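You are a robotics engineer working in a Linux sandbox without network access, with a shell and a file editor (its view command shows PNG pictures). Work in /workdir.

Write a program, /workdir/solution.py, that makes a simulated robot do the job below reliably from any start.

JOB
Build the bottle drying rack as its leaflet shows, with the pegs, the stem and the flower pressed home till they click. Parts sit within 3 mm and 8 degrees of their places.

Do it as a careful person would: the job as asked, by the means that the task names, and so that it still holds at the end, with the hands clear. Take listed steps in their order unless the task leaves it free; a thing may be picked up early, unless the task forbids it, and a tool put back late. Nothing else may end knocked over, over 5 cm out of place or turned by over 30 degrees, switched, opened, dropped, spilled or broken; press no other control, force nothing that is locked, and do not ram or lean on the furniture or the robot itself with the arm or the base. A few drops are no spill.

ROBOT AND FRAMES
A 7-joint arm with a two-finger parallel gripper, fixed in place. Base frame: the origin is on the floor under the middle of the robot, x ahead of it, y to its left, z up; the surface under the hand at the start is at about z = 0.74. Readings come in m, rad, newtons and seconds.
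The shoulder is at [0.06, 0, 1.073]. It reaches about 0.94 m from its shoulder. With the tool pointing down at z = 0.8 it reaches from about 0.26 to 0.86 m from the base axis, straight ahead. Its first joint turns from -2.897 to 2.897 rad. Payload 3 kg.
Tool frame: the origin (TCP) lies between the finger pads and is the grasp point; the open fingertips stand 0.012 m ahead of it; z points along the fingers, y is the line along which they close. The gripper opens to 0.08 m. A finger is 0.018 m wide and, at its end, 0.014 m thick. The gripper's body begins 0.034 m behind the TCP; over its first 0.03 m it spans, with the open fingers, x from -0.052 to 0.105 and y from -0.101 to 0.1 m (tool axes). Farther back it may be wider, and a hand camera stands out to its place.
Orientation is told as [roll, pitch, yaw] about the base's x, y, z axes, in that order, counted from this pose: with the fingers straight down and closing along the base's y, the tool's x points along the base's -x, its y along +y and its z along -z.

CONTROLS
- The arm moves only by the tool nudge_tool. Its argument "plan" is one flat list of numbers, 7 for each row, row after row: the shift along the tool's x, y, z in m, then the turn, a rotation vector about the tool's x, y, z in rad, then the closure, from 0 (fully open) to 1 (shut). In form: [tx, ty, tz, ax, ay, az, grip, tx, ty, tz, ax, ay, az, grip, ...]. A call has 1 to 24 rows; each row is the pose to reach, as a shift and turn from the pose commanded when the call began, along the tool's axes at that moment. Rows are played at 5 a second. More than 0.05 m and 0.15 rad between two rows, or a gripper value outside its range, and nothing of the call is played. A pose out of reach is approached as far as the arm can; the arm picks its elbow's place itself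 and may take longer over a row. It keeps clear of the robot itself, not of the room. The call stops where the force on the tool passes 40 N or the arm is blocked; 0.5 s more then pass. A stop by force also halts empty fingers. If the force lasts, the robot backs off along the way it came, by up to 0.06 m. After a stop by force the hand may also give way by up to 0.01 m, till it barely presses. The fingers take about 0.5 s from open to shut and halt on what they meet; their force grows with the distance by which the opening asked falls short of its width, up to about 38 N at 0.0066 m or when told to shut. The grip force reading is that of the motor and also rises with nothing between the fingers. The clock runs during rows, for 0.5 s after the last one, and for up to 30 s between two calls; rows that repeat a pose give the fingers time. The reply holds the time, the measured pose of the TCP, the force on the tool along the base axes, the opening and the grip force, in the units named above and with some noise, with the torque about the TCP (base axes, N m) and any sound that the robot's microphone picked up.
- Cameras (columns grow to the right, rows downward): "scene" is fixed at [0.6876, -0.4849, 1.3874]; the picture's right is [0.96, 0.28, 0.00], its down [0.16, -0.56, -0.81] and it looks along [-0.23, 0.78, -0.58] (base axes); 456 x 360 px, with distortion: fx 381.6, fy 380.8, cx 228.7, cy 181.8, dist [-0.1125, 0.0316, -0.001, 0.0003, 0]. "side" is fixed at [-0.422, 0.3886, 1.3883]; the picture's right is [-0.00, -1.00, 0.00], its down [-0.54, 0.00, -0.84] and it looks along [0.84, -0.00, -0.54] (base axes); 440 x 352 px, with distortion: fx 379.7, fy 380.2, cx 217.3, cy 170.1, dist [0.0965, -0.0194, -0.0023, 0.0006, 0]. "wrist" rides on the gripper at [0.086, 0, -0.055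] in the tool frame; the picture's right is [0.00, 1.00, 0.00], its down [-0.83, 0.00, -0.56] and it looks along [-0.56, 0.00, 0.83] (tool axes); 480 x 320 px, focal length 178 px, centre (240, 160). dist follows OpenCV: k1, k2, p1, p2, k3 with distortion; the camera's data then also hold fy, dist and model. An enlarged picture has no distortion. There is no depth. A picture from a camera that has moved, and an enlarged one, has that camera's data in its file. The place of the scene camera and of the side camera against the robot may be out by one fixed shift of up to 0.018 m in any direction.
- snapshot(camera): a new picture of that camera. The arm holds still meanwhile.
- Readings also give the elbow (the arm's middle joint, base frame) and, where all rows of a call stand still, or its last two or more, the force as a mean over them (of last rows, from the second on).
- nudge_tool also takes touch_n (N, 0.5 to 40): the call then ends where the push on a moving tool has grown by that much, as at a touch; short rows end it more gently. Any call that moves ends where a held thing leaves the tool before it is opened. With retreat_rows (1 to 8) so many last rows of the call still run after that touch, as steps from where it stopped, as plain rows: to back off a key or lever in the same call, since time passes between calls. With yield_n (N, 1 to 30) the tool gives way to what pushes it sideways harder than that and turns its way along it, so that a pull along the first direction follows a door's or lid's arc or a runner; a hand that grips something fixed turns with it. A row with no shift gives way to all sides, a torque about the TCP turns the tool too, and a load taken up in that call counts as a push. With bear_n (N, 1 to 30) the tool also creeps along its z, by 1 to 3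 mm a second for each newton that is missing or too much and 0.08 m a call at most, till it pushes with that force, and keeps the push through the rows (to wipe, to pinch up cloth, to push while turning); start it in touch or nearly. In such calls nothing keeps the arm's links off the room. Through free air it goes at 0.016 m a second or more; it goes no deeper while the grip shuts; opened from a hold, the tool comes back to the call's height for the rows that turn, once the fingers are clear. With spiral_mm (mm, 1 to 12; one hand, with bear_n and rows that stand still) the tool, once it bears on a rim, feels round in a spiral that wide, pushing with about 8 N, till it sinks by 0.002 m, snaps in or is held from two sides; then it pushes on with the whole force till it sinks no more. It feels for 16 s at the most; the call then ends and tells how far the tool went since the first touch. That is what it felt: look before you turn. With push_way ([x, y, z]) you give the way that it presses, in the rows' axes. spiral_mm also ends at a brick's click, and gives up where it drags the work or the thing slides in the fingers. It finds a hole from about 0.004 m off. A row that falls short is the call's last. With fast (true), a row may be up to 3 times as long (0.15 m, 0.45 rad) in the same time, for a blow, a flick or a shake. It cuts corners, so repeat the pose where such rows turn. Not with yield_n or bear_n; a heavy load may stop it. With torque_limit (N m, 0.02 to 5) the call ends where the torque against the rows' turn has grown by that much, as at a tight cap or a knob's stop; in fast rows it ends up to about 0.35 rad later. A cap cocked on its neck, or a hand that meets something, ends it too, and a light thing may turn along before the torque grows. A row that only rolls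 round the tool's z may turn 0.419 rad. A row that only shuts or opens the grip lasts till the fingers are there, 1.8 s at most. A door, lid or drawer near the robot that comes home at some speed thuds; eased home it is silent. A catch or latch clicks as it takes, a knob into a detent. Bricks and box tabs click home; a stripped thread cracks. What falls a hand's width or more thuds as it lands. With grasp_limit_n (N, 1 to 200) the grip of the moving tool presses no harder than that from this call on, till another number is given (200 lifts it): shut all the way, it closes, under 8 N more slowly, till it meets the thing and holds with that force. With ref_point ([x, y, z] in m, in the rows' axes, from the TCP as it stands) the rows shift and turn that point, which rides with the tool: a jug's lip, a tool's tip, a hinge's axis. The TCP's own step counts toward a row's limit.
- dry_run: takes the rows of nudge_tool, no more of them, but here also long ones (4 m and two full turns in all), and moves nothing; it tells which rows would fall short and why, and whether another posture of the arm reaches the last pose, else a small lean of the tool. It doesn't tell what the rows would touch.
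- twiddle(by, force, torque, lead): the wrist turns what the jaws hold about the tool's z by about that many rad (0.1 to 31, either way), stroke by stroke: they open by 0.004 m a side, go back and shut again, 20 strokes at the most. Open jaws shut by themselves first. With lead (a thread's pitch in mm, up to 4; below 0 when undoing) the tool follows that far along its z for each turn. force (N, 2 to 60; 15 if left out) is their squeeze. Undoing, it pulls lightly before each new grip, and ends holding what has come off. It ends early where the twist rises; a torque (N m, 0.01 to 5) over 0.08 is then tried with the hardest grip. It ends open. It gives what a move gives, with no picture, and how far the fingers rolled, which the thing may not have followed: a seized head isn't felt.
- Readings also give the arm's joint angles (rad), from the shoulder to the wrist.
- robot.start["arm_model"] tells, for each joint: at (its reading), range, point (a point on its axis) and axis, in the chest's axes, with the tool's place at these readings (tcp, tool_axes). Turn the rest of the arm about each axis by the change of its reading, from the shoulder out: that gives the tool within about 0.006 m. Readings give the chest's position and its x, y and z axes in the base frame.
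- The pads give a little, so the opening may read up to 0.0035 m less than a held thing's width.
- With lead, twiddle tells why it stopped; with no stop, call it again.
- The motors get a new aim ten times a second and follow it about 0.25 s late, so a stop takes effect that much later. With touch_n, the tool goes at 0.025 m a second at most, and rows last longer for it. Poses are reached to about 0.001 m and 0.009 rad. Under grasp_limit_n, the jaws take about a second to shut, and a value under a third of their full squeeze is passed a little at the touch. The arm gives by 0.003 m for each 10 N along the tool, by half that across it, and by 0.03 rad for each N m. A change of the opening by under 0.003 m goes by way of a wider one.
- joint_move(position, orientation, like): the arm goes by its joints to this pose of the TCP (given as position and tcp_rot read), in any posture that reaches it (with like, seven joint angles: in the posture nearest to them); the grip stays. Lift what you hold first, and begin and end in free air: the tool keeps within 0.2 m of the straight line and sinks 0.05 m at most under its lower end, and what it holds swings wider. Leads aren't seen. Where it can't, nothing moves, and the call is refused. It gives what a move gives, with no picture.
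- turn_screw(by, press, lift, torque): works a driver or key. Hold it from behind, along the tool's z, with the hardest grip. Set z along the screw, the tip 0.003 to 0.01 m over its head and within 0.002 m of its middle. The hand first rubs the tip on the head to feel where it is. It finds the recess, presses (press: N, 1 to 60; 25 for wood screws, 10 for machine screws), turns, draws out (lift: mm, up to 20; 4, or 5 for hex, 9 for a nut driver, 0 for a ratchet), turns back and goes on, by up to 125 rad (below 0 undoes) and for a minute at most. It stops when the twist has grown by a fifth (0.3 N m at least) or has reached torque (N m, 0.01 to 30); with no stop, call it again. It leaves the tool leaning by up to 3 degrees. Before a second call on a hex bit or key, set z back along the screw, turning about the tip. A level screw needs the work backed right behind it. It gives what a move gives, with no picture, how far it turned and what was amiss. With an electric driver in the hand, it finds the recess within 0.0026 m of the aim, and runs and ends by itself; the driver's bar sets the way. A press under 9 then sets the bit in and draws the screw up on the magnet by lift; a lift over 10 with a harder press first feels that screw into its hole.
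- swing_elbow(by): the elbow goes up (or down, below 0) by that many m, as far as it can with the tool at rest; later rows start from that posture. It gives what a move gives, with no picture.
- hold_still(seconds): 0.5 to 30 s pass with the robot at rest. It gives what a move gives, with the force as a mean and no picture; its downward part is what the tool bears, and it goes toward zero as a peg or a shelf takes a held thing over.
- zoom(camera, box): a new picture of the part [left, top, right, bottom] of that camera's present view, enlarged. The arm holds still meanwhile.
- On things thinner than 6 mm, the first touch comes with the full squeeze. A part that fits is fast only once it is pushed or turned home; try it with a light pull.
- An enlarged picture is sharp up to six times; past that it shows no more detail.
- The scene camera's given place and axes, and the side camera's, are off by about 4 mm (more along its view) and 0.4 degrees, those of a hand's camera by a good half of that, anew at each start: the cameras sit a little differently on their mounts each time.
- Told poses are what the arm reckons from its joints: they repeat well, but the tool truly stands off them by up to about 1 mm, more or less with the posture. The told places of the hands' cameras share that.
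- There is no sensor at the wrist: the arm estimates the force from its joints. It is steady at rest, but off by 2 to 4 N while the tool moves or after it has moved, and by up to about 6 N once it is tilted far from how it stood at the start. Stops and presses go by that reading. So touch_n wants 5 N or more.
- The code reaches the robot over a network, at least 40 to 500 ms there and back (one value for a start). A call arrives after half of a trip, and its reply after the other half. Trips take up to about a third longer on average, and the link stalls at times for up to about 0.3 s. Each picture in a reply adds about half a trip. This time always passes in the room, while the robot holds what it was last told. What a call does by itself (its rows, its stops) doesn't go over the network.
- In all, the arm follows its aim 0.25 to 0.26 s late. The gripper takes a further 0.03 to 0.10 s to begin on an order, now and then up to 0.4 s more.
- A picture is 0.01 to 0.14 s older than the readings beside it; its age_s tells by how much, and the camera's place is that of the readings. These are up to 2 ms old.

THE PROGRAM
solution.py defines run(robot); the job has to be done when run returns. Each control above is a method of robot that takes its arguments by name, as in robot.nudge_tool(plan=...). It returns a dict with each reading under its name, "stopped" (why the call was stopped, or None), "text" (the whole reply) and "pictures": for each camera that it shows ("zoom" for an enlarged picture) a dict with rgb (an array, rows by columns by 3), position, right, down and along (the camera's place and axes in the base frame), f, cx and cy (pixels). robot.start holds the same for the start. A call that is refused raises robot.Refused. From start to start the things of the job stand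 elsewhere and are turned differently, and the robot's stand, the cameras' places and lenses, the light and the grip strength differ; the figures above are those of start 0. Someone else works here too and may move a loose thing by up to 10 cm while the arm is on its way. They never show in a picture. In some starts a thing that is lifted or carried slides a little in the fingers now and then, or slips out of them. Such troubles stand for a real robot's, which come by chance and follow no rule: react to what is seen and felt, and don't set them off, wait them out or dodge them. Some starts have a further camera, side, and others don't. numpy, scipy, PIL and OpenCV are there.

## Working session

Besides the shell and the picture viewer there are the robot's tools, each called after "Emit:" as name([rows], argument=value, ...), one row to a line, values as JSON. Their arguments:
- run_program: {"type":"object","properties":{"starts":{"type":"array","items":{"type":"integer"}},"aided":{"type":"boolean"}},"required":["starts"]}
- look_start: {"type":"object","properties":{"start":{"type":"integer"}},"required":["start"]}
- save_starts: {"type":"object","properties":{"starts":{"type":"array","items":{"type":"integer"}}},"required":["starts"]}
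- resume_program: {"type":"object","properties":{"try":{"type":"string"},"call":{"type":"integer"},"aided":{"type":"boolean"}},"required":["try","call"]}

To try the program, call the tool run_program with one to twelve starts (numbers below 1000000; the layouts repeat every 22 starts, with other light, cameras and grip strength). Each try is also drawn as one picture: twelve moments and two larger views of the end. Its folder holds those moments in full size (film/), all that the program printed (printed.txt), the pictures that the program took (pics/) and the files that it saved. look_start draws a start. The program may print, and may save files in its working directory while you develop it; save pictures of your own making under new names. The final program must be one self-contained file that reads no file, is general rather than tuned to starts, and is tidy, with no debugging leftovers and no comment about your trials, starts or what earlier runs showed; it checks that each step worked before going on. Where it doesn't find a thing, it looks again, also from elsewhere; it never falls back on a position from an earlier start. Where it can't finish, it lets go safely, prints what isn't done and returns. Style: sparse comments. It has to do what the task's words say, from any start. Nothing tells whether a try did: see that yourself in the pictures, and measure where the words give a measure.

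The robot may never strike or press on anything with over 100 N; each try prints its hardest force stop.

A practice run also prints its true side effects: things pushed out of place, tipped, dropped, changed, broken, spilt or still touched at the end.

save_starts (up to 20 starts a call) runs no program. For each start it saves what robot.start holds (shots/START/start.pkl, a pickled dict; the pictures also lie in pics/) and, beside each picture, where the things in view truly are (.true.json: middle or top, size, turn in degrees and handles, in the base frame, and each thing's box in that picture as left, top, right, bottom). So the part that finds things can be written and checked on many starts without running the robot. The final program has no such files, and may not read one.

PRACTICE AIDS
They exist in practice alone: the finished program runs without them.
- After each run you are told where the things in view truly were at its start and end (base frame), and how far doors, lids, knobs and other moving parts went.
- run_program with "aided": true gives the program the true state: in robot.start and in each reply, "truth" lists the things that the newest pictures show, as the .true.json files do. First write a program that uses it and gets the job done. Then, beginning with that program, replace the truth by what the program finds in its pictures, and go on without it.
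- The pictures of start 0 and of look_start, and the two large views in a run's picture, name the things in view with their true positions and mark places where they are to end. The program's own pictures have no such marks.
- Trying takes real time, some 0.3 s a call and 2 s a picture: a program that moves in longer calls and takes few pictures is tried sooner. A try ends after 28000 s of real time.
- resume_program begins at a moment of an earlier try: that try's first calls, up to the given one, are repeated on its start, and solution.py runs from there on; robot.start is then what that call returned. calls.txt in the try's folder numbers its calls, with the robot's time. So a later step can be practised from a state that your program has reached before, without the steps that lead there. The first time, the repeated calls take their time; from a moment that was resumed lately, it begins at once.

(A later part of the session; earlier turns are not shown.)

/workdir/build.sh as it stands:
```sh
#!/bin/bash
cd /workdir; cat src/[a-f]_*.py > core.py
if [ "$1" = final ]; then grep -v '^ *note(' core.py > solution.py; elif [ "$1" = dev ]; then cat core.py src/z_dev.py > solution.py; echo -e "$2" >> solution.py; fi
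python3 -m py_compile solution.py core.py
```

Emit:
run_program(starts=[400,401,402,403,404,405,406,407,408,409,410,411])

```text
start 400: the program ran to its end; ended at 648 s after 386 calls; force stops 0; side effects: none; picture: runs/038_start400/film.png
truly, at the start (base frame, m): drying rack base middle [0.508, -0.161, 0.756], turned -86.0 degrees; plate hoop middle [0.371, 0.285, 0.782], turned -90.0 degrees; plate hoop middle [0.371, 0.24, 0.782], turned -90.0 degrees; plate hoop middle [0.371, 0.195, 0.782], turned -90.0 degrees; plate hoop middle [0.371, 0.15, 0.782], turned -90.0 degrees; plate hoop middle [0.37, 0.105, 0.782], turned -90.0 degrees; wide branch ring middle [0.697, 0.184, 0.757], turned 0.0 degrees; narrow branch ring middle [0.333, -0.168, 0.757], turned -3.0 degrees; spacer sleeve middle [0.513, 0.259, 0.764], turned -134.0 degrees; spoon pot middle [0.704, -0.487, 0.78], turned -110.0 degrees; short bottle peg middle [0.368, -0.405, 0.788], turned -90.0 degrees; short bottle peg middle [0.368, -0.565, 0.788], turned -90.0 degrees; short bottle peg middle [0.468, -0.485, 0.788], turned -90.0 degrees; tall bottle peg middle [0.368, -0.485, 0.811], turned -90.0 degrees; tall bottle peg middle [0.468, -0.405, 0.811], turned -90.0 degrees; tall bottle peg middle [0.468, -0.565, 0.811], turned -90.0 degrees
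truly, at the end (base frame, m): drying rack base middle [0.508, -0.161, 0.756], turned -86.0 degrees; plate hoop middle [0.45, -0.03, 0.797], turned -85.0 degrees; plate hoop middle [0.452, -0.06, 0.797], turned -85.0 degrees; plate hoop middle [0.459, -0.15, 0.797], turned -85.0 degrees; plate hoop middle [0.455, -0.09, 0.797], turned -85.0 degrees; plate hoop middle [0.457, -0.12, 0.797], turned -85.0 degrees; wide branch ring middle [0.552, -0.053, 0.862], turned 4.0 degrees; narrow branch ring middle [0.552, -0.053, 0.928], turned 4.0 degrees; spacer sleeve middle [0.552, -0.052, 0.891], turned -173.0 degrees; spoon pot middle [0.562, -0.142, 0.799], turned 102.0 degrees; short bottle peg middle [0.449, -0.231, 0.803], turned 12.0 degrees; short bottle peg middle [0.578, -0.221, 0.803], turned 101.0 degrees; short bottle peg middle [0.513, -0.226, 0.803], turned -129.0 degrees; tall bottle peg middle [0.518, -0.291, 0.826], turned -38.0 degrees; tall bottle peg middle [0.582, -0.285, 0.827], turned -158.0 degrees; tall bottle peg middle [0.453, -0.296, 0.826], turned -48.0 degrees
The rack is built.

start 401: the program ran to its end; ended at 704 s after 398 calls; force stops 0; side effects: none; picture: runs/038_start401/film.png
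truly, at the start (base frame, m): drying rack base middle [0.431, 0.346, 0.756], turned -51.0 degrees; plate hoop middle [0.053, 0.552, 0.782], turned -45.0 degrees; plate hoop middle [0.085, 0.52, 0.782], turned -45.0 degrees; plate hoop middle [0.117, 0.489, 0.782], turned -45.0 degrees; plate hoop middle [0.148, 0.457, 0.782], turned -45.0 degrees; plate hoop middle [0.18, 0.425, 0.782], turned -45.0 degrees; wide branch ring middle [0.324, 0.685, 0.758], turned 73.0 degrees; narrow branch ring middle [0.276, 0.274, 0.757], turned 40.0 degrees; spacer sleeve middle [0.39, 0.772, 0.76], turned 147.0 degrees; spoon pot middle [0.737, 0.284, 0.78], turned -59.0 degrees; short bottle peg middle [0.511, 0.08, 0.788], turned -45.0 degrees; short bottle peg middle [0.624, -0.033, 0.788], turned -45.0 degrees; short bottle peg middle [0.639, 0.094, 0.788], turned -45.0 degrees; tall bottle peg middle [0.568, 0.023, 0.811], turned -45.0 degrees; tall bottle peg middle [0.582, 0.151, 0.811], turned -45.0 degrees; tall bottle peg middle [0.695, 0.037, 0.811], turned -45.0 degrees
truly, at the end (base frame, m): drying rack base middle [0.431, 0.347, 0.756], turned -51.0 degrees; plate hoop middle [0.308, 0.422, 0.797], turned 130.0 degrees; plate hoop middle [0.328, 0.397, 0.797], turned 130.0 degrees; plate hoop middle [0.346, 0.375, 0.797], turned 130.0 degrees; plate hoop middle [0.365, 0.352, 0.797], turned -50.0 degrees; plate hoop middle [0.384, 0.328, 0.797], turned -50.0 degrees; wide branch ring middle [0.405, 0.461, 0.862], turned 129.0 degrees; narrow branch ring middle [0.405, 0.461, 0.928], turned 39.0 degrees; spacer sleeve middle [0.405, 0.461, 0.891], turned -2.0 degrees; spoon pot middle [0.464, 0.393, 0.799], turned -99.0 degrees; short bottle peg middle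 [0.472, 0.296, 0.803], turned -135.0 degrees; short bottle peg middle [0.523, 0.337, 0.803], turned -55.0 degrees; short bottle peg middle [0.421, 0.255, 0.803], turned -55.0 degrees; tall bottle peg middle [0.563, 0.287, 0.826], turned -55.0 degrees; tall bottle peg middle [0.462, 0.205, 0.826], turned -55.0 degrees; tall bottle peg middle [0.513, 0.246, 0.826], turned -15.0 degrees
The rack is built.

start 402: the program ran to its end; ended at 620 s after 382 calls; force stops 0; side effects: none; picture: runs/038_start402/film.png
truly, at the start (base frame, m): drying rack base middle [0.583, 0.044, 0.756], turned -94.0 degrees; plate hoop middle [0.478, 0.453, 0.782], turned -90.0 degrees; plate hoop middle [0.478, 0.408, 0.782], turned -90.0 degrees; plate hoop middle [0.478, 0.363, 0.782], turned -90.0 degrees; plate hoop middle [0.478, 0.318, 0.782], turned -90.0 degrees; plate hoop middle [0.478, 0.273, 0.782], turned -90.0 degrees; wide branch ring middle [0.672, 0.365, 0.761], turned -16.0 degrees; narrow branch ring middle [0.619, 0.274, 0.761], turned 100.0 degrees; spacer sleeve middle [0.426, 0.515, 0.76], turned 176.0 degrees; spoon pot middle [0.649, -0.358, 0.784], turned -112.0 degrees; short bottle peg middle [0.468, -0.205, 0.788], turned -90.0 degrees; short bottle peg middle [0.468, -0.365, 0.788], turned -90.0 degrees; short bottle peg middle [0.568, -0.285, 0.788], turned -90.0 degrees; tall bottle peg middle [0.468, -0.285, 0.811], turned -90.0 degrees; tall bottle peg middle [0.568, -0.205, 0.811], turned -90.0 degrees; tall bottle peg middle [0.568, -0.365, 0.811], turned -90.0 degrees
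truly, at the end (base frame, m): drying rack base middle [0.583, 0.044, 0.756], turned -94.0 degrees; plate hoop middle [0.545, 0.182, 0.797], turned -93.0 degrees; plate hoop middle [0.543, 0.153, 0.797], turned -93.0 degrees; plate hoop middle [0.541, 0.123, 0.797], turned -93.0 degrees; plate hoop middle [0.538, 0.092, 0.797], turned -93.0 degrees; plate hoop middle [0.536, 0.063, 0.797], turned -93.0 degrees; wide branch ring middle [0.642, 0.145, 0.862], turned -94.0 degrees; narrow branch ring middle [0.642, 0.145, 0.928], turned 176.0 degrees; spacer sleeve middle [0.642, 0.145, 0.891], turned 137.0 degrees; spoon pot middle [0.639, 0.055, 0.799], turned -161.0 degrees; short bottle peg middle [0.514, -0.016, 0.803], turned 2.0 degrees; short bottle peg middle [0.644, -0.025, 0.803], turned 91.0 degrees; short bottle peg middle [0.579, -0.021, 0.803], turned -139.0 degrees; tall bottle peg middle [0.574, -0.085, 0.826], turned -99.0 degrees; tall bottle peg middle [0.509, -0.081, 0.826], turned -89.0 degrees; tall bottle peg middle [0.639, -0.09, 0.826], turned -58.0 degrees
The rack is built.

start 403: the program ran to its end; ended at 673 s after 390 calls; force stops 0; side effects: none; picture: runs/038_start403/film.png
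truly, at the start (base frame, m): drying rack base middle [0.49, 0.403, 0.756], turned -125.0 degrees; plate hoop middle [0.113, 0.623, 0.782], turned -45.0 degrees; plate hoop middle [0.145, 0.591, 0.782], turned -45.0 degrees; plate hoop middle [0.177, 0.559, 0.782], turned -45.0 degrees; plate hoop middle [0.209, 0.528, 0.782], turned -45.0 degrees; plate hoop middle [0.241, 0.496, 0.782], turned -45.0 degrees; wide branch ring middle [0.415, 0.735, 0.757], turned 164.0 degrees; narrow branch ring middle [0.244, 0.778, 0.761], turned -59.0 degrees; spacer sleeve middle [0.282, 0.728, 0.764], turned 7.0 degrees; spoon pot middle [0.857, 0.307, 0.78], turned -135.0 degrees; short bottle peg middle [0.571, 0.138, 0.788], turned -46.0 degrees; short bottle peg middle [0.684, 0.024, 0.788], turned -46.0 degrees; short bottle peg middle [0.699, 0.151, 0.788], turned -46.0 degrees; tall bottle peg middle [0.627, 0.081, 0.811], turned -46.0 degrees; tall bottle peg middle [0.643, 0.208, 0.811], turned -46.0 degrees; tall bottle peg middle [0.755, 0.094, 0.811], turned -46.0 degrees
truly, at the end (base frame, m): drying rack base middle [0.489, 0.403, 0.756], turned -125.0 degrees; plate hoop middle [0.529, 0.54, 0.797], turned 56.0 degrees; plate hoop middle [0.512, 0.516, 0.797], turned 56.0 degrees; plate hoop middle [0.494, 0.491, 0.797], turned 55.0 degrees; plate hoop middle [0.477, 0.467, 0.797], turned 56.0 degrees; plate hoop middle [0.459, 0.443, 0.797], turned 56.0 degrees; wide branch ring middle [0.593, 0.458, 0.862], turned 144.0 degrees; narrow branch ring middle [0.593, 0.458, 0.928], turned -36.0 degrees; spacer sleeve middle [0.593, 0.458, 0.891], turned -77.0 degrees; spoon pot middle [0.543, 0.383, 0.799], turned -110.0 degrees; short bottle peg middle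 [0.399, 0.387, 0.803], turned 10.0 degrees; short bottle peg middle [0.505, 0.312, 0.803], turned 60.0 degrees; short bottle peg middle [0.452, 0.35, 0.803], turned -141.0 degrees; tall bottle peg middle [0.414, 0.297, 0.826], turned -51.0 degrees; tall bottle peg middle [0.361, 0.334, 0.826], turned -31.0 degrees; tall bottle peg middle [0.467, 0.259, 0.826], turned -10.0 degrees
The rack is built.

start 404: the program ran to its end; ended at 742 s after 423 calls; force stops 0; side effects: none; picture: runs/038_start404/film.png
truly, at the start (base frame, m): drying rack base middle [0.476, 0.391, 0.756], turned -45.0 degrees; plate hoop middle [0.09, 0.591, 0.782], turned -45.0 degrees; plate hoop middle [0.122, 0.559, 0.782], turned -45.0 degrees; plate hoop middle [0.154, 0.528, 0.782], turned -45.0 degrees; plate hoop middle [0.185, 0.496, 0.782], turned -45.0 degrees; plate hoop middle [0.217, 0.464, 0.782], turned -45.0 degrees; wide branch ring middle [0.315, 0.597, 0.761], turned 59.0 degrees; narrow branch ring middle [0.288, 0.323, 0.757], turned -17.0 degrees; spacer sleeve middle [0.281, 0.755, 0.764], turned 91.0 degrees; spoon pot middle [0.791, 0.197, 0.784], turned -104.0 degrees; short bottle peg middle [0.556, 0.112, 0.788], turned -43.0 degrees; short bottle peg middle [0.673, 0.003, 0.788], turned -43.0 degrees; short bottle peg middle [0.683, 0.13, 0.788], turned -43.0 degrees; tall bottle peg middle [0.614, 0.058, 0.811], turned -43.0 degrees; tall bottle peg middle [0.625, 0.185, 0.811], turned -43.0 degrees; tall bottle peg middle [0.741, 0.075, 0.811], turned -43.0 degrees
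truly, at the end (base frame, m): drying rack base middle [0.476, 0.391, 0.756], turned -45.0 degrees; plate hoop middle [0.346, 0.453, 0.797], turned -44.0 degrees; plate hoop middle [0.367, 0.432, 0.797], turned -44.0 degrees; plate hoop middle [0.389, 0.41, 0.797], turned -44.0 degrees; plate hoop middle [0.41, 0.389, 0.797], turned -44.0 degrees; plate hoop middle [0.431, 0.367, 0.797], turned -44.0 degrees; wide branch ring middle [0.438, 0.502, 0.862], turned -45.0 degrees; narrow branch ring middle [0.438, 0.502, 0.928], turned -45.0 degrees; spacer sleeve middle [0.438, 0.502, 0.891], turned 97.0 degrees; spoon pot middle [0.504, 0.44, 0.799], turned -138.0 degrees; short bottle peg middle [0.476, 0.299, 0.803], turned 53.0 degrees; short bottle peg middle [0.568, 0.391, 0.803], turned 143.0 degrees; short bottle peg middle [0.522, 0.345, 0.803], turned -88.0 degrees; tall bottle peg middle [0.568, 0.299, 0.826], turned -38.0 degrees; tall bottle peg middle [0.522, 0.253, 0.826], turned -58.0 degrees; tall bottle peg middle [0.614, 0.345, 0.826], turned 12.0 degrees
pot: stopped in row 3: the held thing left the tool; the commanded pose is now the measured one
The rack is built.

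start 405: the program ran to its end; ended at 851 s after 464 calls; force stops 0; side effects: none; picture: runs/038_start405/film.png
truly, at the start (base frame, m): drying rack base middle [0.471, 0.401, 0.756], turned -46.0 degrees; plate hoop middle [0.088, 0.588, 0.782], turned -45.0 degrees; plate hoop middle [0.12, 0.556, 0.782], turned -45.0 degrees; plate hoop middle [0.152, 0.524, 0.782], turned -45.0 degrees; plate hoop middle [0.184, 0.492, 0.782], turned -45.0 degrees; plate hoop middle [0.216, 0.46, 0.782], turned -45.0 degrees; wide branch ring middle [0.175, 0.628, 0.761], turned -137.0 degrees; narrow branch ring middle [0.247, 0.565, 0.761], turned -173.0 degrees; spacer sleeve middle [0.115, 0.753, 0.76], turned -125.0 degrees; spoon pot middle [0.76, 0.157, 0.784], turned 93.0 degrees; short bottle peg middle [0.55, 0.113, 0.788], turned -47.0 degrees; short bottle peg middle [0.658, -0.005, 0.788], turned -47.0 degrees; short bottle peg middle [0.677, 0.121, 0.788], turned -47.0 degrees; tall bottle peg middle [0.604, 0.054, 0.811], turned -47.0 degrees; tall bottle peg middle [0.623, 0.18, 0.811], turned -47.0 degrees; tall bottle peg middle [0.731, 0.062, 0.811], turned -47.0 degrees
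truly, at the end (base frame, m): drying rack base middle [0.471, 0.401, 0.756], turned -46.0 degrees; plate hoop middle [0.342, 0.465, 0.797], turned -45.0 degrees; plate hoop middle [0.363, 0.443, 0.797], turned -45.0 degrees; plate hoop middle [0.384, 0.421, 0.797], turned -45.0 degrees; plate hoop middle [0.405, 0.4, 0.797], turned -45.0 degrees; plate hoop middle [0.426, 0.378, 0.797], turned -45.0 degrees; wide branch ring middle [0.435, 0.512, 0.862], turned 134.0 degrees; narrow branch ring middle [0.434, 0.513, 0.928], turned 134.0 degrees; spacer sleeve middle [0.435, 0.512, 0.891], turned 159.0 degrees; spoon pot middle [0.5, 0.449, 0.799], turned 57.0 degrees; short bottle peg middle [0.469, 0.309, 0.803], turned 57.0 degrees; short bottle peg middle [0.563, 0.4, 0.803], turned 145.0 degrees; short bottle peg middle [0.516, 0.355, 0.805], turned -84.0 degrees; tall bottle peg middle [0.561, 0.308, 0.826], turned -53.0 degrees; tall bottle peg middle [0.514, 0.263, 0.826], turned -44.0 degrees; tall bottle peg middle [0.608, 0.353, 0.826], turned -3.0 degrees
stem: stopped in row 10: the held thing left the tool; the commanded pose is now the measured one
wide ring: stopped in row 10: the held thing left the tool; the commanded pose is now the measured one
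The rack is built.

start 406: the program ran to its end; ended at 715 s after 383 calls; force stops 0; side effects: none; picture: runs/038_start406/film.png
truly, at the start (base frame, m): drying rack base middle [0.532, -0.052, 0.756], turned -3.0 degrees; plate hoop middle [0.428, 0.403, 0.782], turned -90.0 degrees; plate hoop middle [0.428, 0.358, 0.782], turned -90.0 degrees; plate hoop middle [0.428, 0.313, 0.782], turned -90.0 degrees; plate hoop middle [0.428, 0.268, 0.782], turned -90.0 degrees; plate hoop middle [0.428, 0.223, 0.782], turned -90.0 degrees; wide branch ring middle [0.415, 0.502, 0.757], turned -41.0 degrees; narrow branch ring middle [0.722, 0.266, 0.757], turned -47.0 degrees; spacer sleeve middle [0.629, 0.214, 0.764], turned -165.0 degrees; spoon pot middle [0.649, -0.427, 0.784], turned 166.0 degrees; short bottle peg middle [0.424, -0.259, 0.788], turned -89.0 degrees; short bottle peg middle [0.427, -0.419, 0.788], turned -89.0 degrees; short bottle peg middle [0.525, -0.337, 0.788], turned -89.0 degrees; tall bottle peg middle [0.425, -0.339, 0.811], turned -89.0 degrees; tall bottle peg middle [0.524, -0.257, 0.811], turned -89.0 degrees; tall bottle peg middle [0.527, -0.417, 0.811], turned -89.0 degrees
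truly, at the end (base frame, m): drying rack base middle [0.531, -0.051, 0.756], turned -3.0 degrees; plate hoop middle [0.394, -0.093, 0.797], turned 178.0 degrees; plate hoop middle [0.424, -0.094, 0.797], turned 178.0 degrees; plate hoop middle [0.454, -0.096, 0.797], turned 178.0 degrees; plate hoop middle [0.484, -0.097, 0.797], turned 178.0 degrees; plate hoop middle [0.514, -0.098, 0.797], turned 178.0 degrees; wide branch ring middle [0.428, 0.005, 0.862], turned -93.0 degrees; narrow branch ring middle [0.429, 0.006, 0.928], turned -3.0 degrees; spacer sleeve middle [0.429, 0.006, 0.891], turned 168.0 degrees; spoon pot middle [0.519, 0.004, 0.799], turned -171.0 degrees; short bottle peg middle [0.594, -0.12, 0.803], turned 104.0 degrees; short bottle peg middle [0.6, 0.01, 0.803], turned 94.0 degrees; short bottle peg middle [0.596, -0.054, 0.803], turned 162.0 degrees; tall bottle peg middle [0.661, -0.057, 0.826], turned -107.0 degrees; tall bottle peg middle [0.658, -0.122, 0.826], turned -96.0 degrees; tall bottle peg middle [0.664, 0.008, 0.826], turned 43.0 degrees
The rack is built.

start 407: the program ran to its end; ended at 716 s after 389 calls; force stops 0; side effects: none; picture: runs/038_start407/film.png
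truly, at the start (base frame, m): drying rack base middle [0.473, -0.013, 0.756], turned 30.0 degrees; plate hoop middle [0.378, 0.403, 0.782], turned -90.0 degrees; plate hoop middle [0.378, 0.358, 0.782], turned -90.0 degrees; plate hoop middle [0.378, 0.313, 0.782], turned -90.0 degrees; plate hoop middle [0.378, 0.268, 0.782], turned -90.0 degrees; plate hoop middle [0.378, 0.223, 0.782], turned -90.0 degrees; wide branch ring middle [0.529, 0.495, 0.757], turned 142.0 degrees; narrow branch ring middle [0.349, 0.494, 0.757], turned 126.0 degrees; spacer sleeve middle [0.705, 0.264, 0.76], turned -80.0 degrees; spoon pot middle [0.602, -0.353, 0.784], turned 32.0 degrees; short bottle peg middle [0.365, -0.264, 0.788], turned -91.0 degrees; short bottle peg middle [0.361, -0.424, 0.788], turned -91.0 degrees; short bottle peg middle [0.463, -0.347, 0.788], turned -91.0 degrees; tall bottle peg middle [0.363, -0.344, 0.811], turned -91.0 degrees; tall bottle peg middle [0.465, -0.267, 0.811], turned -91.0 degrees; tall bottle peg middle [0.461, -0.427, 0.811], turned -91.0 degrees
truly, at the end (base frame, m): drying rack base middle [0.473, -0.013, 0.756], turned 30.0 degrees; plate hoop middle [0.38, -0.121, 0.797], turned -149.0 degrees; plate hoop middle [0.406, -0.107, 0.797], turned -149.0 degrees; plate hoop middle [0.433, -0.091, 0.797], turned -149.0 degrees; plate hoop middle [0.458, -0.077, 0.797], turned -149.0 degrees; plate hoop middle [0.484, -0.062, 0.797], turned -149.0 degrees; wide branch ring middle [0.356, -0.02, 0.862], turned -150.0 degrees; narrow branch ring middle [0.356, -0.02, 0.928], turned -60.0 degrees; spacer sleeve middle [0.356, -0.019, 0.891], turned 71.0 degrees; spoon pot middle [0.433, 0.028, 0.799], turned -157.0 degrees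; short bottle peg middle [0.562, -0.037, 0.803], turned -40.0 degrees; short bottle peg middle [0.497, 0.076, 0.803], turned 129.0 degrees; short bottle peg middle [0.53, 0.019, 0.803], turned -162.0 degrees; tall bottle peg middle [0.586, 0.052, 0.826], turned -70.0 degrees; tall bottle peg middle [0.619, -0.005, 0.826], turned -80.0 degrees; tall bottle peg middle [0.554, 0.108, 0.826], turned -41.0 degrees
The rack is built.

start 408: the program ran to its end; ended at 756 s after 389 calls; force stops 0; side effects: none; picture: runs/038_start408/film.png
truly, at the start (base frame, m): drying rack base middle [0.563, -0.11, 0.756], turned -90.0 degrees; plate hoop middle [0.41, 0.31, 0.782], turned -88.0 degrees; plate hoop middle [0.412, 0.265, 0.782], turned -88.0 degrees; plate hoop middle [0.413, 0.22, 0.782], turned -88.0 degrees; plate hoop middle [0.415, 0.175, 0.782], turned -88.0 degrees; plate hoop middle [0.416, 0.13, 0.782], turned -88.0 degrees; wide branch ring middle [0.65, 0.307, 0.761], turned -21.0 degrees; narrow branch ring middle [0.384, -0.188, 0.757], turned 136.0 degrees; spacer sleeve middle [0.362, 0.396, 0.76], turned 129.0 degrees; spoon pot middle [0.59, -0.477, 0.784], turned 16.0 degrees; short bottle peg middle [0.418, -0.355, 0.788], turned -90.0 degrees; short bottle peg middle [0.418, -0.515, 0.788], turned -90.0 degrees; short bottle peg middle [0.518, -0.435, 0.788], turned -90.0 degrees; tall bottle peg middle [0.418, -0.435, 0.811], turned -90.0 degrees; tall bottle peg middle [0.518, -0.355, 0.811], turned -90.0 degrees; tall bottle peg middle [0.518, -0.515, 0.811], turned -90.0 degrees
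truly, at the end (base frame, m): drying rack base middle [0.563, -0.11, 0.756], turned -90.0 degrees; plate hoop middle [0.515, 0.025, 0.797], turned -89.0 degrees; plate hoop middle [0.515, -0.005, 0.797], turned -89.0 degrees; plate hoop middle [0.514, -0.035, 0.797], turned -89.0 degrees; plate hoop middle [0.515, -0.066, 0.797], turned -89.0 degrees; plate hoop middle [0.515, -0.095, 0.797], turned -89.0 degrees; wide branch ring middle [0.614, -0.005, 0.862], turned -90.0 degrees; narrow branch ring middle [0.615, -0.004, 0.928], turned 180.0 degrees; spacer sleeve middle [0.615, -0.005, 0.891], turned 45.0 degrees; spoon pot middle [0.618, -0.095, 0.799], turned -54.0 degrees; short bottle peg middle [0.498, -0.175, 0.803], turned 12.0 degrees; short bottle peg middle [0.628, -0.175, 0.803], turned 100.0 degrees; short bottle peg middle [0.563, -0.175, 0.803], turned -130.0 degrees; tall bottle peg middle [0.563, -0.24, 0.826], turned -119.0 degrees; tall bottle peg middle [0.628, -0.24, 0.826], turned -69.0 degrees; tall bottle peg middle [0.498, -0.24, 0.826], turned -49.0 degrees
The rack is built.

start 409: the program ran to its end; ended at 721 s after 388 calls; force stops 0; side effects: none; picture: runs/038_start409/film.png
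truly, at the start (base frame, m): drying rack base middle [0.414, 0.258, 0.756], turned 53.0 degrees; plate hoop middle [0.053, 0.482, 0.782], turned -45.0 degrees; plate hoop middle [0.085, 0.45, 0.782], turned -45.0 degrees; plate hoop middle [0.117, 0.418, 0.782], turned -45.0 degrees; plate hoop middle [0.148, 0.386, 0.782], turned -45.0 degrees; plate hoop middle [0.18, 0.354, 0.782], turned -45.0 degrees; wide branch ring middle [0.049, 0.597, 0.757], turned 114.0 degrees; narrow branch ring middle [0.188, 0.559, 0.761], turned -38.0 degrees; spacer sleeve middle [0.221, 0.282, 0.76], turned -31.0 degrees; spoon pot middle [0.787, 0.282, 0.78], turned 121.0 degrees; short bottle peg middle [0.511, 0.009, 0.788], turned -45.0 degrees; short bottle peg middle [0.624, -0.104, 0.788], turned -45.0 degrees; short bottle peg middle [0.639, 0.023, 0.788], turned -45.0 degrees; tall bottle peg middle [0.568, -0.047, 0.811], turned -45.0 degrees; tall bottle peg middle [0.582, 0.08, 0.811], turned -45.0 degrees; tall bottle peg middle [0.695, -0.033, 0.811], turned -45.0 degrees
truly, at the end (base frame, m): drying rack base middle [0.414, 0.258, 0.756], turned 53.0 degrees; plate hoop middle [0.37, 0.122, 0.797], turned -126.0 degrees; plate hoop middle [0.388, 0.146, 0.797], turned -127.0 degrees; plate hoop middle [0.406, 0.17, 0.797], turned -126.0 degrees; plate hoop middle [0.424, 0.193, 0.797], turned -126.0 degrees; plate hoop middle [0.443, 0.217, 0.797], turned -126.0 degrees; wide branch ring middle [0.309, 0.207, 0.862], turned 142.0 degrees; narrow branch ring middle [0.309, 0.207, 0.928], turned -37.0 degrees; spacer sleeve middle [0.309, 0.207, 0.891], turned 130.0 degrees; spoon pot middle [0.361, 0.281, 0.799], turned 22.0 degrees; short bottle peg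 middle [0.506, 0.271, 0.803], turned 156.0 degrees; short bottle peg middle [0.402, 0.35, 0.803], turned 155.0 degrees; short bottle peg middle [0.454, 0.31, 0.803], turned -135.0 degrees; tall bottle peg middle [0.493, 0.362, 0.826], turned -45.0 degrees; tall bottle peg middle [0.545, 0.322, 0.826], turned -45.0 degrees; tall bottle peg middle [0.442, 0.401, 0.826], turned -15.0 degrees
The rack is built.

start 410: the program ran to its end; ended at 811 s after 403 calls; force stops 0; side effects: none; picture: runs/038_start410/film.png
truly, at the start (base frame, m): drying rack base middle [0.465, 0.311, 0.756], turned 125.0 degrees; plate hoop middle [0.124, 0.552, 0.782], turned -45.0 degrees; plate hoop middle [0.155, 0.52, 0.782], turned -45.0 degrees; plate hoop middle [0.187, 0.489, 0.782], turned -45.0 degrees; plate hoop middle [0.219, 0.457, 0.782], turned -45.0 degrees; plate hoop middle [0.251, 0.425, 0.782], turned -45.0 degrees; wide branch ring middle [0.242, 0.669, 0.761], turned 145.0 degrees; narrow branch ring middle [0.318, 0.554, 0.761], turned -98.0 degrees; spacer sleeve middle [0.069, 0.624, 0.76], turned -168.0 degrees; spoon pot middle [0.814, 0.074, 0.784], turned -128.0 degrees; short bottle peg middle [0.583, 0.071, 0.788], turned -44.0 degrees; short bottle peg middle [0.699, -0.04, 0.788], turned -44.0 degrees; short bottle peg middle [0.71, 0.087, 0.788], turned -44.0 degrees; tall bottle peg middle [0.641, 0.016, 0.811], turned -44.0 degrees; tall bottle peg middle [0.653, 0.143, 0.811], turned -44.0 degrees; tall bottle peg middle [0.768, 0.032, 0.811], turned -44.0 degrees
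truly, at the end (base frame, m): drying rack base middle [0.465, 0.311, 0.756], turned 125.0 degrees; plate hoop middle [0.581, 0.227, 0.797], turned -54.0 degrees; plate hoop middle [0.564, 0.252, 0.797], turned -54.0 degrees; plate hoop middle [0.547, 0.276, 0.797], turned -54.0 degrees; plate hoop middle [0.53, 0.301, 0.797], turned -54.0 degrees; plate hoop middle [0.513, 0.326, 0.797], turned -54.0 degrees; wide branch ring middle [0.482, 0.195, 0.862], turned 35.0 degrees; narrow branch ring middle [0.482, 0.195, 0.928], turned -145.0 degrees; spacer sleeve middle [0.482, 0.195, 0.891], turned 96.0 degrees; spoon pot middle [0.428, 0.267, 0.799], turned -77.0 degrees; short bottle peg middle [0.482, 0.402, 0.803], turned 57.0 degrees; short bottle peg middle [0.375, 0.328, 0.803], turned -44.0 degrees; short bottle peg middle [0.428, 0.365, 0.803], turned -94.0 degrees; tall bottle peg middle [0.391, 0.418, 0.826], turned 16.0 degrees; tall bottle peg middle [0.445, 0.455, 0.826], turned -24.0 degrees; tall bottle peg middle [0.338, 0.382, 0.826], turned 56.0 degrees
The rack is built.

start 411: the program ran to its end; ended at 775 s after 388 calls; force stops 0; side effects: none; picture: runs/038_start411/film.png
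truly, at the start (base frame, m): drying rack base middle [0.443, 0.285, 0.756], turned -52.0 degrees; plate hoop middle [0.088, 0.517, 0.782], turned -45.0 degrees; plate hoop middle [0.12, 0.485, 0.782], turned -45.0 degrees; plate hoop middle [0.152, 0.453, 0.782], turned -45.0 degrees; plate hoop middle [0.184, 0.421, 0.782], turned -45.0 degrees; plate hoop middle [0.216, 0.39, 0.782], turned -45.0 degrees; wide branch ring middle [0.046, 0.618, 0.757], turned 134.0 degrees; narrow branch ring middle [0.283, 0.445, 0.761], turned 23.0 degrees; spacer sleeve middle [0.279, 0.583, 0.764], turned -29.0 degrees; spoon pot middle [0.805, 0.074, 0.784], turned -3.0 degrees; short bottle peg middle [0.557, 0.046, 0.788], turned -44.0 degrees; short bottle peg middle [0.671, -0.066, 0.788], turned -44.0 degrees; short bottle peg middle [0.684, 0.061, 0.788], turned -44.0 degrees; tall bottle peg middle [0.614, -0.01, 0.811], turned -44.0 degrees; tall bottle peg middle [0.627, 0.117, 0.811], turned -44.0 degrees; tall bottle peg middle [0.741, 0.005, 0.811], turned -44.0 degrees
truly, at the end (base frame, m): drying rack base middle [0.442, 0.285, 0.756], turned -52.0 degrees; plate hoop middle [0.322, 0.362, 0.797], turned -51.0 degrees; plate hoop middle [0.34, 0.338, 0.797], turned -51.0 degrees; plate hoop middle [0.358, 0.315, 0.797], turned -51.0 degrees; plate hoop middle [0.377, 0.291, 0.797], turned -51.0 degrees; plate hoop middle [0.395, 0.267, 0.797], turned -51.0 degrees; wide branch ring middle [0.419, 0.399, 0.862], turned 38.0 degrees; narrow branch ring middle [0.419, 0.399, 0.928], turned -51.0 degrees; spacer sleeve middle [0.419, 0.4, 0.891], turned -32.0 degrees; spoon pot middle [0.476, 0.331, 0.799], turned 132.0 degrees; short bottle peg middle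 [0.432, 0.194, 0.803], turned 52.0 degrees; short bottle peg middle [0.534, 0.274, 0.803], turned 140.0 degrees; short bottle peg middle [0.482, 0.234, 0.803], turned -90.0 degrees; tall bottle peg middle [0.522, 0.183, 0.826], turned -40.0 degrees; tall bottle peg middle [0.471, 0.143, 0.826], turned -59.0 degrees; tall bottle peg middle [0.574, 0.223, 0.826], turned -10.0 degrees
The rack is built.
```

```bash
cd /workdir; ls runs/038_start400/film | head -20; cat mont.py; for s in 400 401 402 403 404 405 406 407 408 409 410 411; do echo -n "$s snaps: "; grep -c snap\\b runs/038_start$s/calls.txt; done; head -5 runs/038_start400/calls.txt; ls runs/038_start400/pics | tail -3
```

```text
00_0s.png
01_27s.png
02_57s.png
03_109s.png
04_141s.png
05_179s.png
06_224s.png
07_281s.png
08_350s.png
09_434s.png
10_534s.png
11_648s.png
import sys, cv2, numpy as np
def mont(files, out, cols=3, scale=1.0, size=None, label=True):
    ims=[cv2.imread(f) if isinstance(f,str) else f for f in files]
    ims=[cv2.resize(i,None,fx=scale,fy=scale,interpolation=cv2.INTER_CUBIC) if scale!=1 else i for i in ims]
    if size: ims=[cv2.resize(i,None,fx=size/i.shape[1],fy=size/i.shape[1],interpolation=cv2.INTER_AREA if size<i.shape[1] else cv2.INTER_CUBIC) for i in ims]
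    h=max(i.shape[0] for i in ims); w=max(i.shape[1] for i in ims)
    rows=(len(ims)+cols-1)//cols
    M=np.zeros((rows*h,cols*w,3),np.uint8)
    for k,i in enumerate(ims):
        r,c=divmod(k,cols); M[r*h:r*h+i.shape[0],c*w:c*w+i.shape[1]]=i
        if label and isinstance(files[k],str): cv2.putText(M,'/'.join(files[k].split('/')[-3:]).replace('pics/','')[-28:],(c*w+3,r*h+12),0,0.4,(0,255,255),1)
    cv2.imwrite(out,M)
if __name__=='__main__':
    mont(sys.argv[4:],sys.argv[1],int(sys.argv[2]),size=int(sys.argv[3]) or None)
400 snaps: 0
401 snaps: 0
402 snaps: 0
403 snaps: 0
404 snaps: 0
405 snaps: 0
406 snaps: 0
407 snaps: 0
408 snaps: 0
409 snaps: 0
410 snaps: 0
411 snaps: 0
1 0.9 s nudge_tool
2 2.9 s nudge_tool
3 3.0 s snapshot
4 3.8 s nudge_tool
5 3.9 s snapshot
427_zoom.png
429_zoom.json
429_zoom.png
```

```bash
cd /workdir; f=""; for s in 400 401 402 403 404 405 406 407 408 409 410 411; do f="$f $(ls runs/038_start$s/pics/*zoom.png | tail -2 | head -1)"; done; python3 mont.py v/a.png 4 400 $f; f=""; for s in 400 401 402 403 404 405 406 407 408 409 410 411; do f="$f $(ls runs/038_start$s/film/11_*)"; done; python3 mont.py v/b.png 4 450 $f
```

```text
(no output)
```

View /workdir/v/a.png

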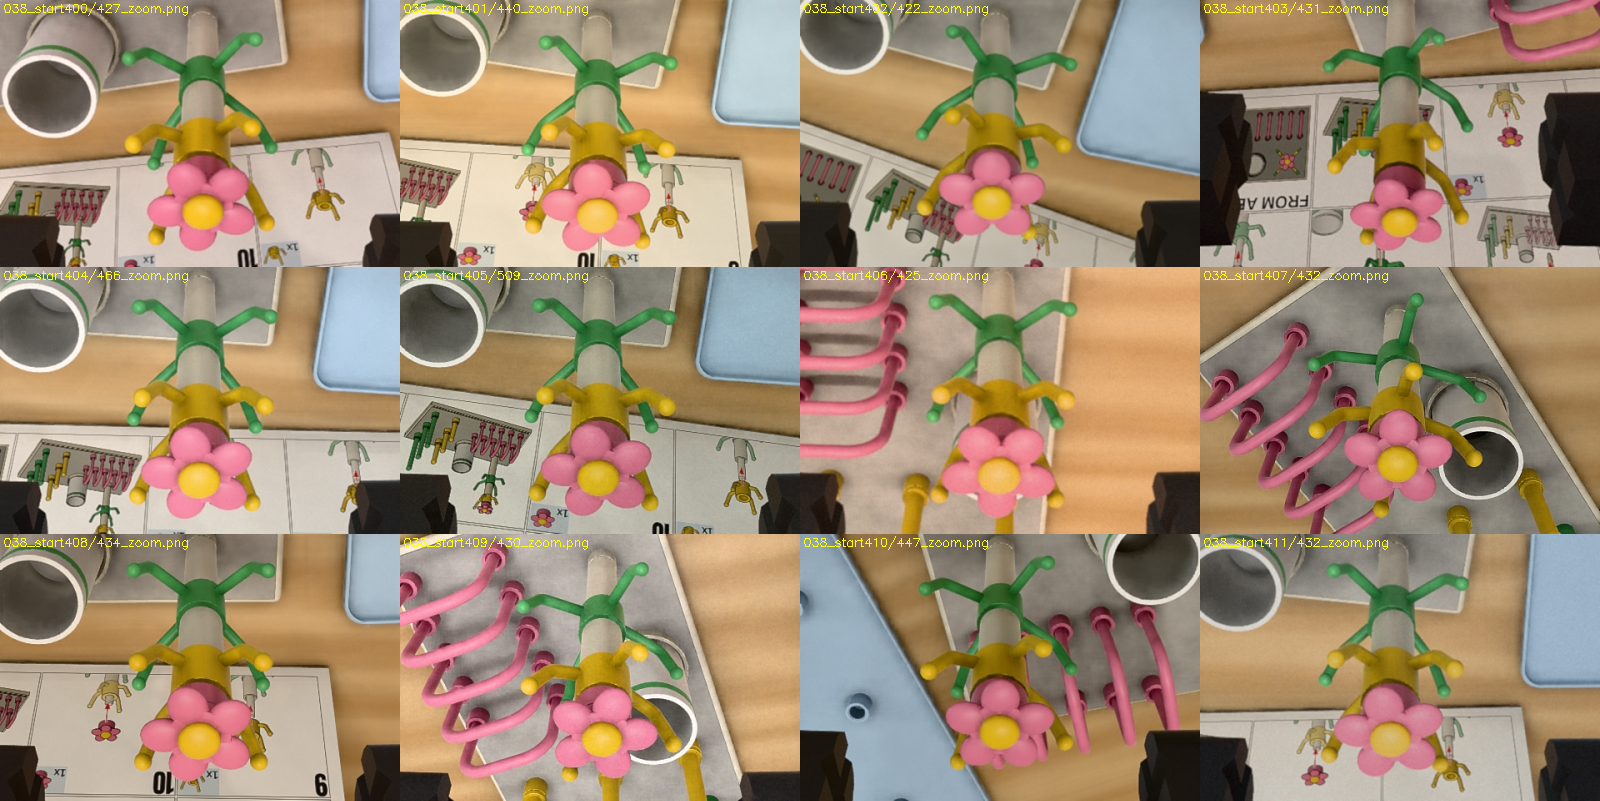

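View /workdir/v/b.png

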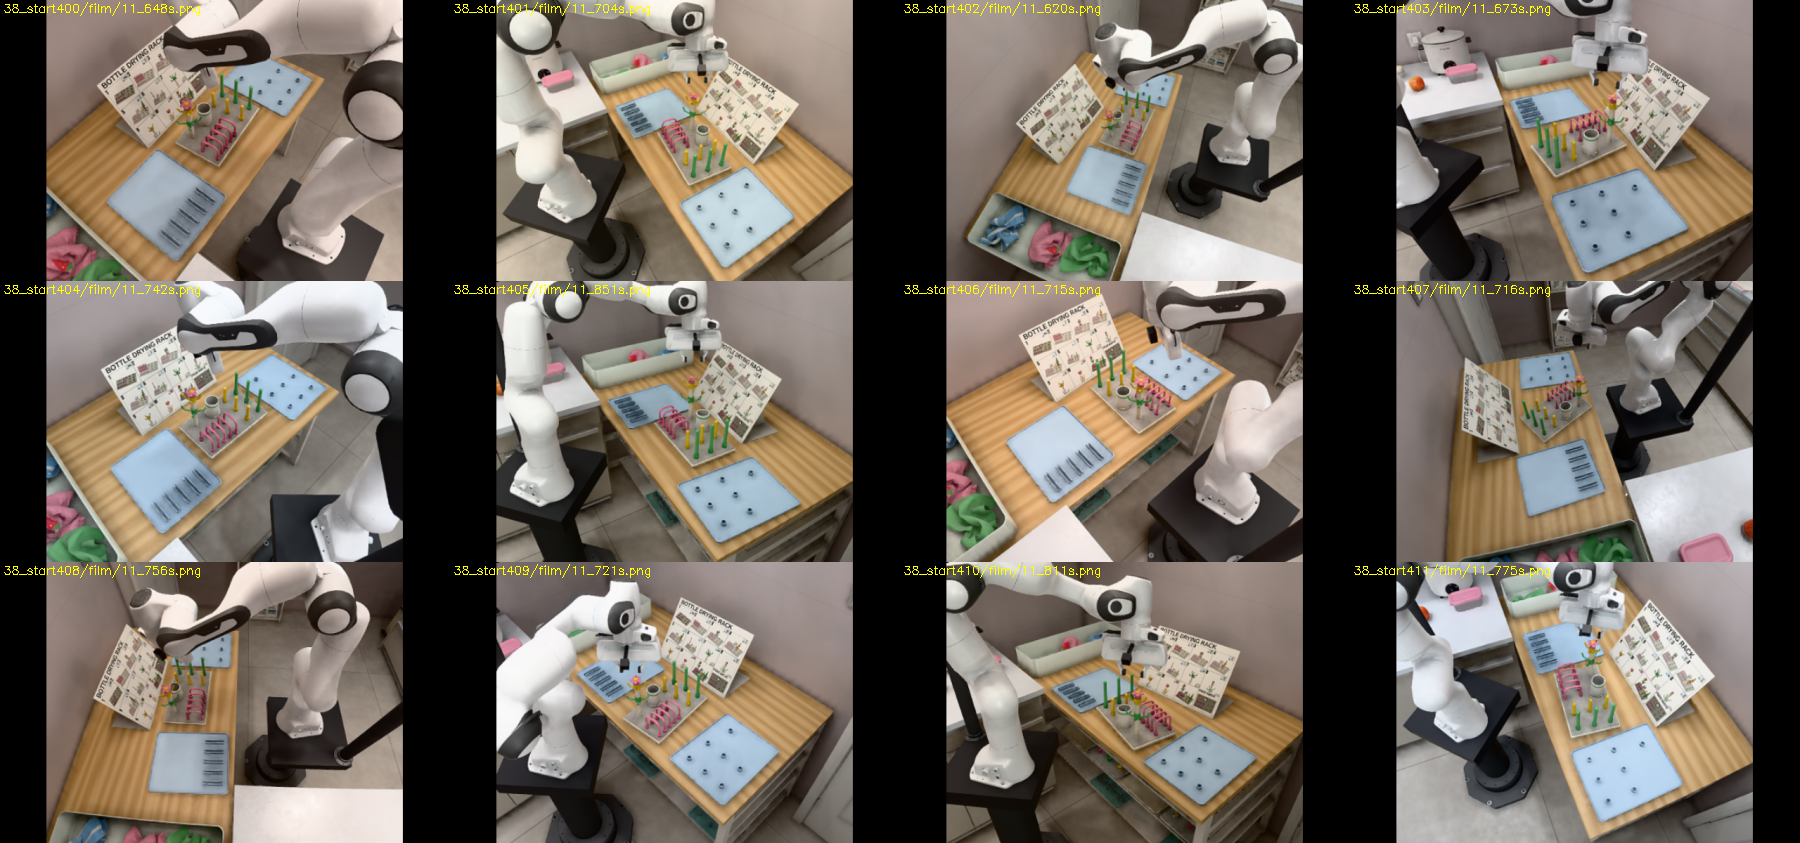

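```bash
cd /workdir; ./build.sh dev "MAXSET=24; MAXT=3200\ndef PLANS(h, start): r=np.random.default_rng(h); return None,{16:(r.uniform(-.14,.04),r.uniform(-.08,.07))}\n_dev_run = run\ndef run(robot):\n    _dev_run(robot)\n    raise RuntimeError('practice build')"; tail -8 solution.py
```

```text
        print('calls', len(LOG), 'real %.0f s' % (time.time() - t0), 'sim', [r['t'] for n, k, r in LOG if 't' in r][-1], {k: round(v) for k, v in SPENT.items()})
        pickle.dump(LOG, open('log.pkl', 'wb'))
MAXSET=24; MAXT=3200
def PLANS(h, start): r=np.random.default_rng(h); return None,{16:(r.uniform(-.14,.04),r.uniform(-.08,.07))}
_dev_run = run
def run(robot):
    _dev_run(robot)
    raise RuntimeError('practice build')
```

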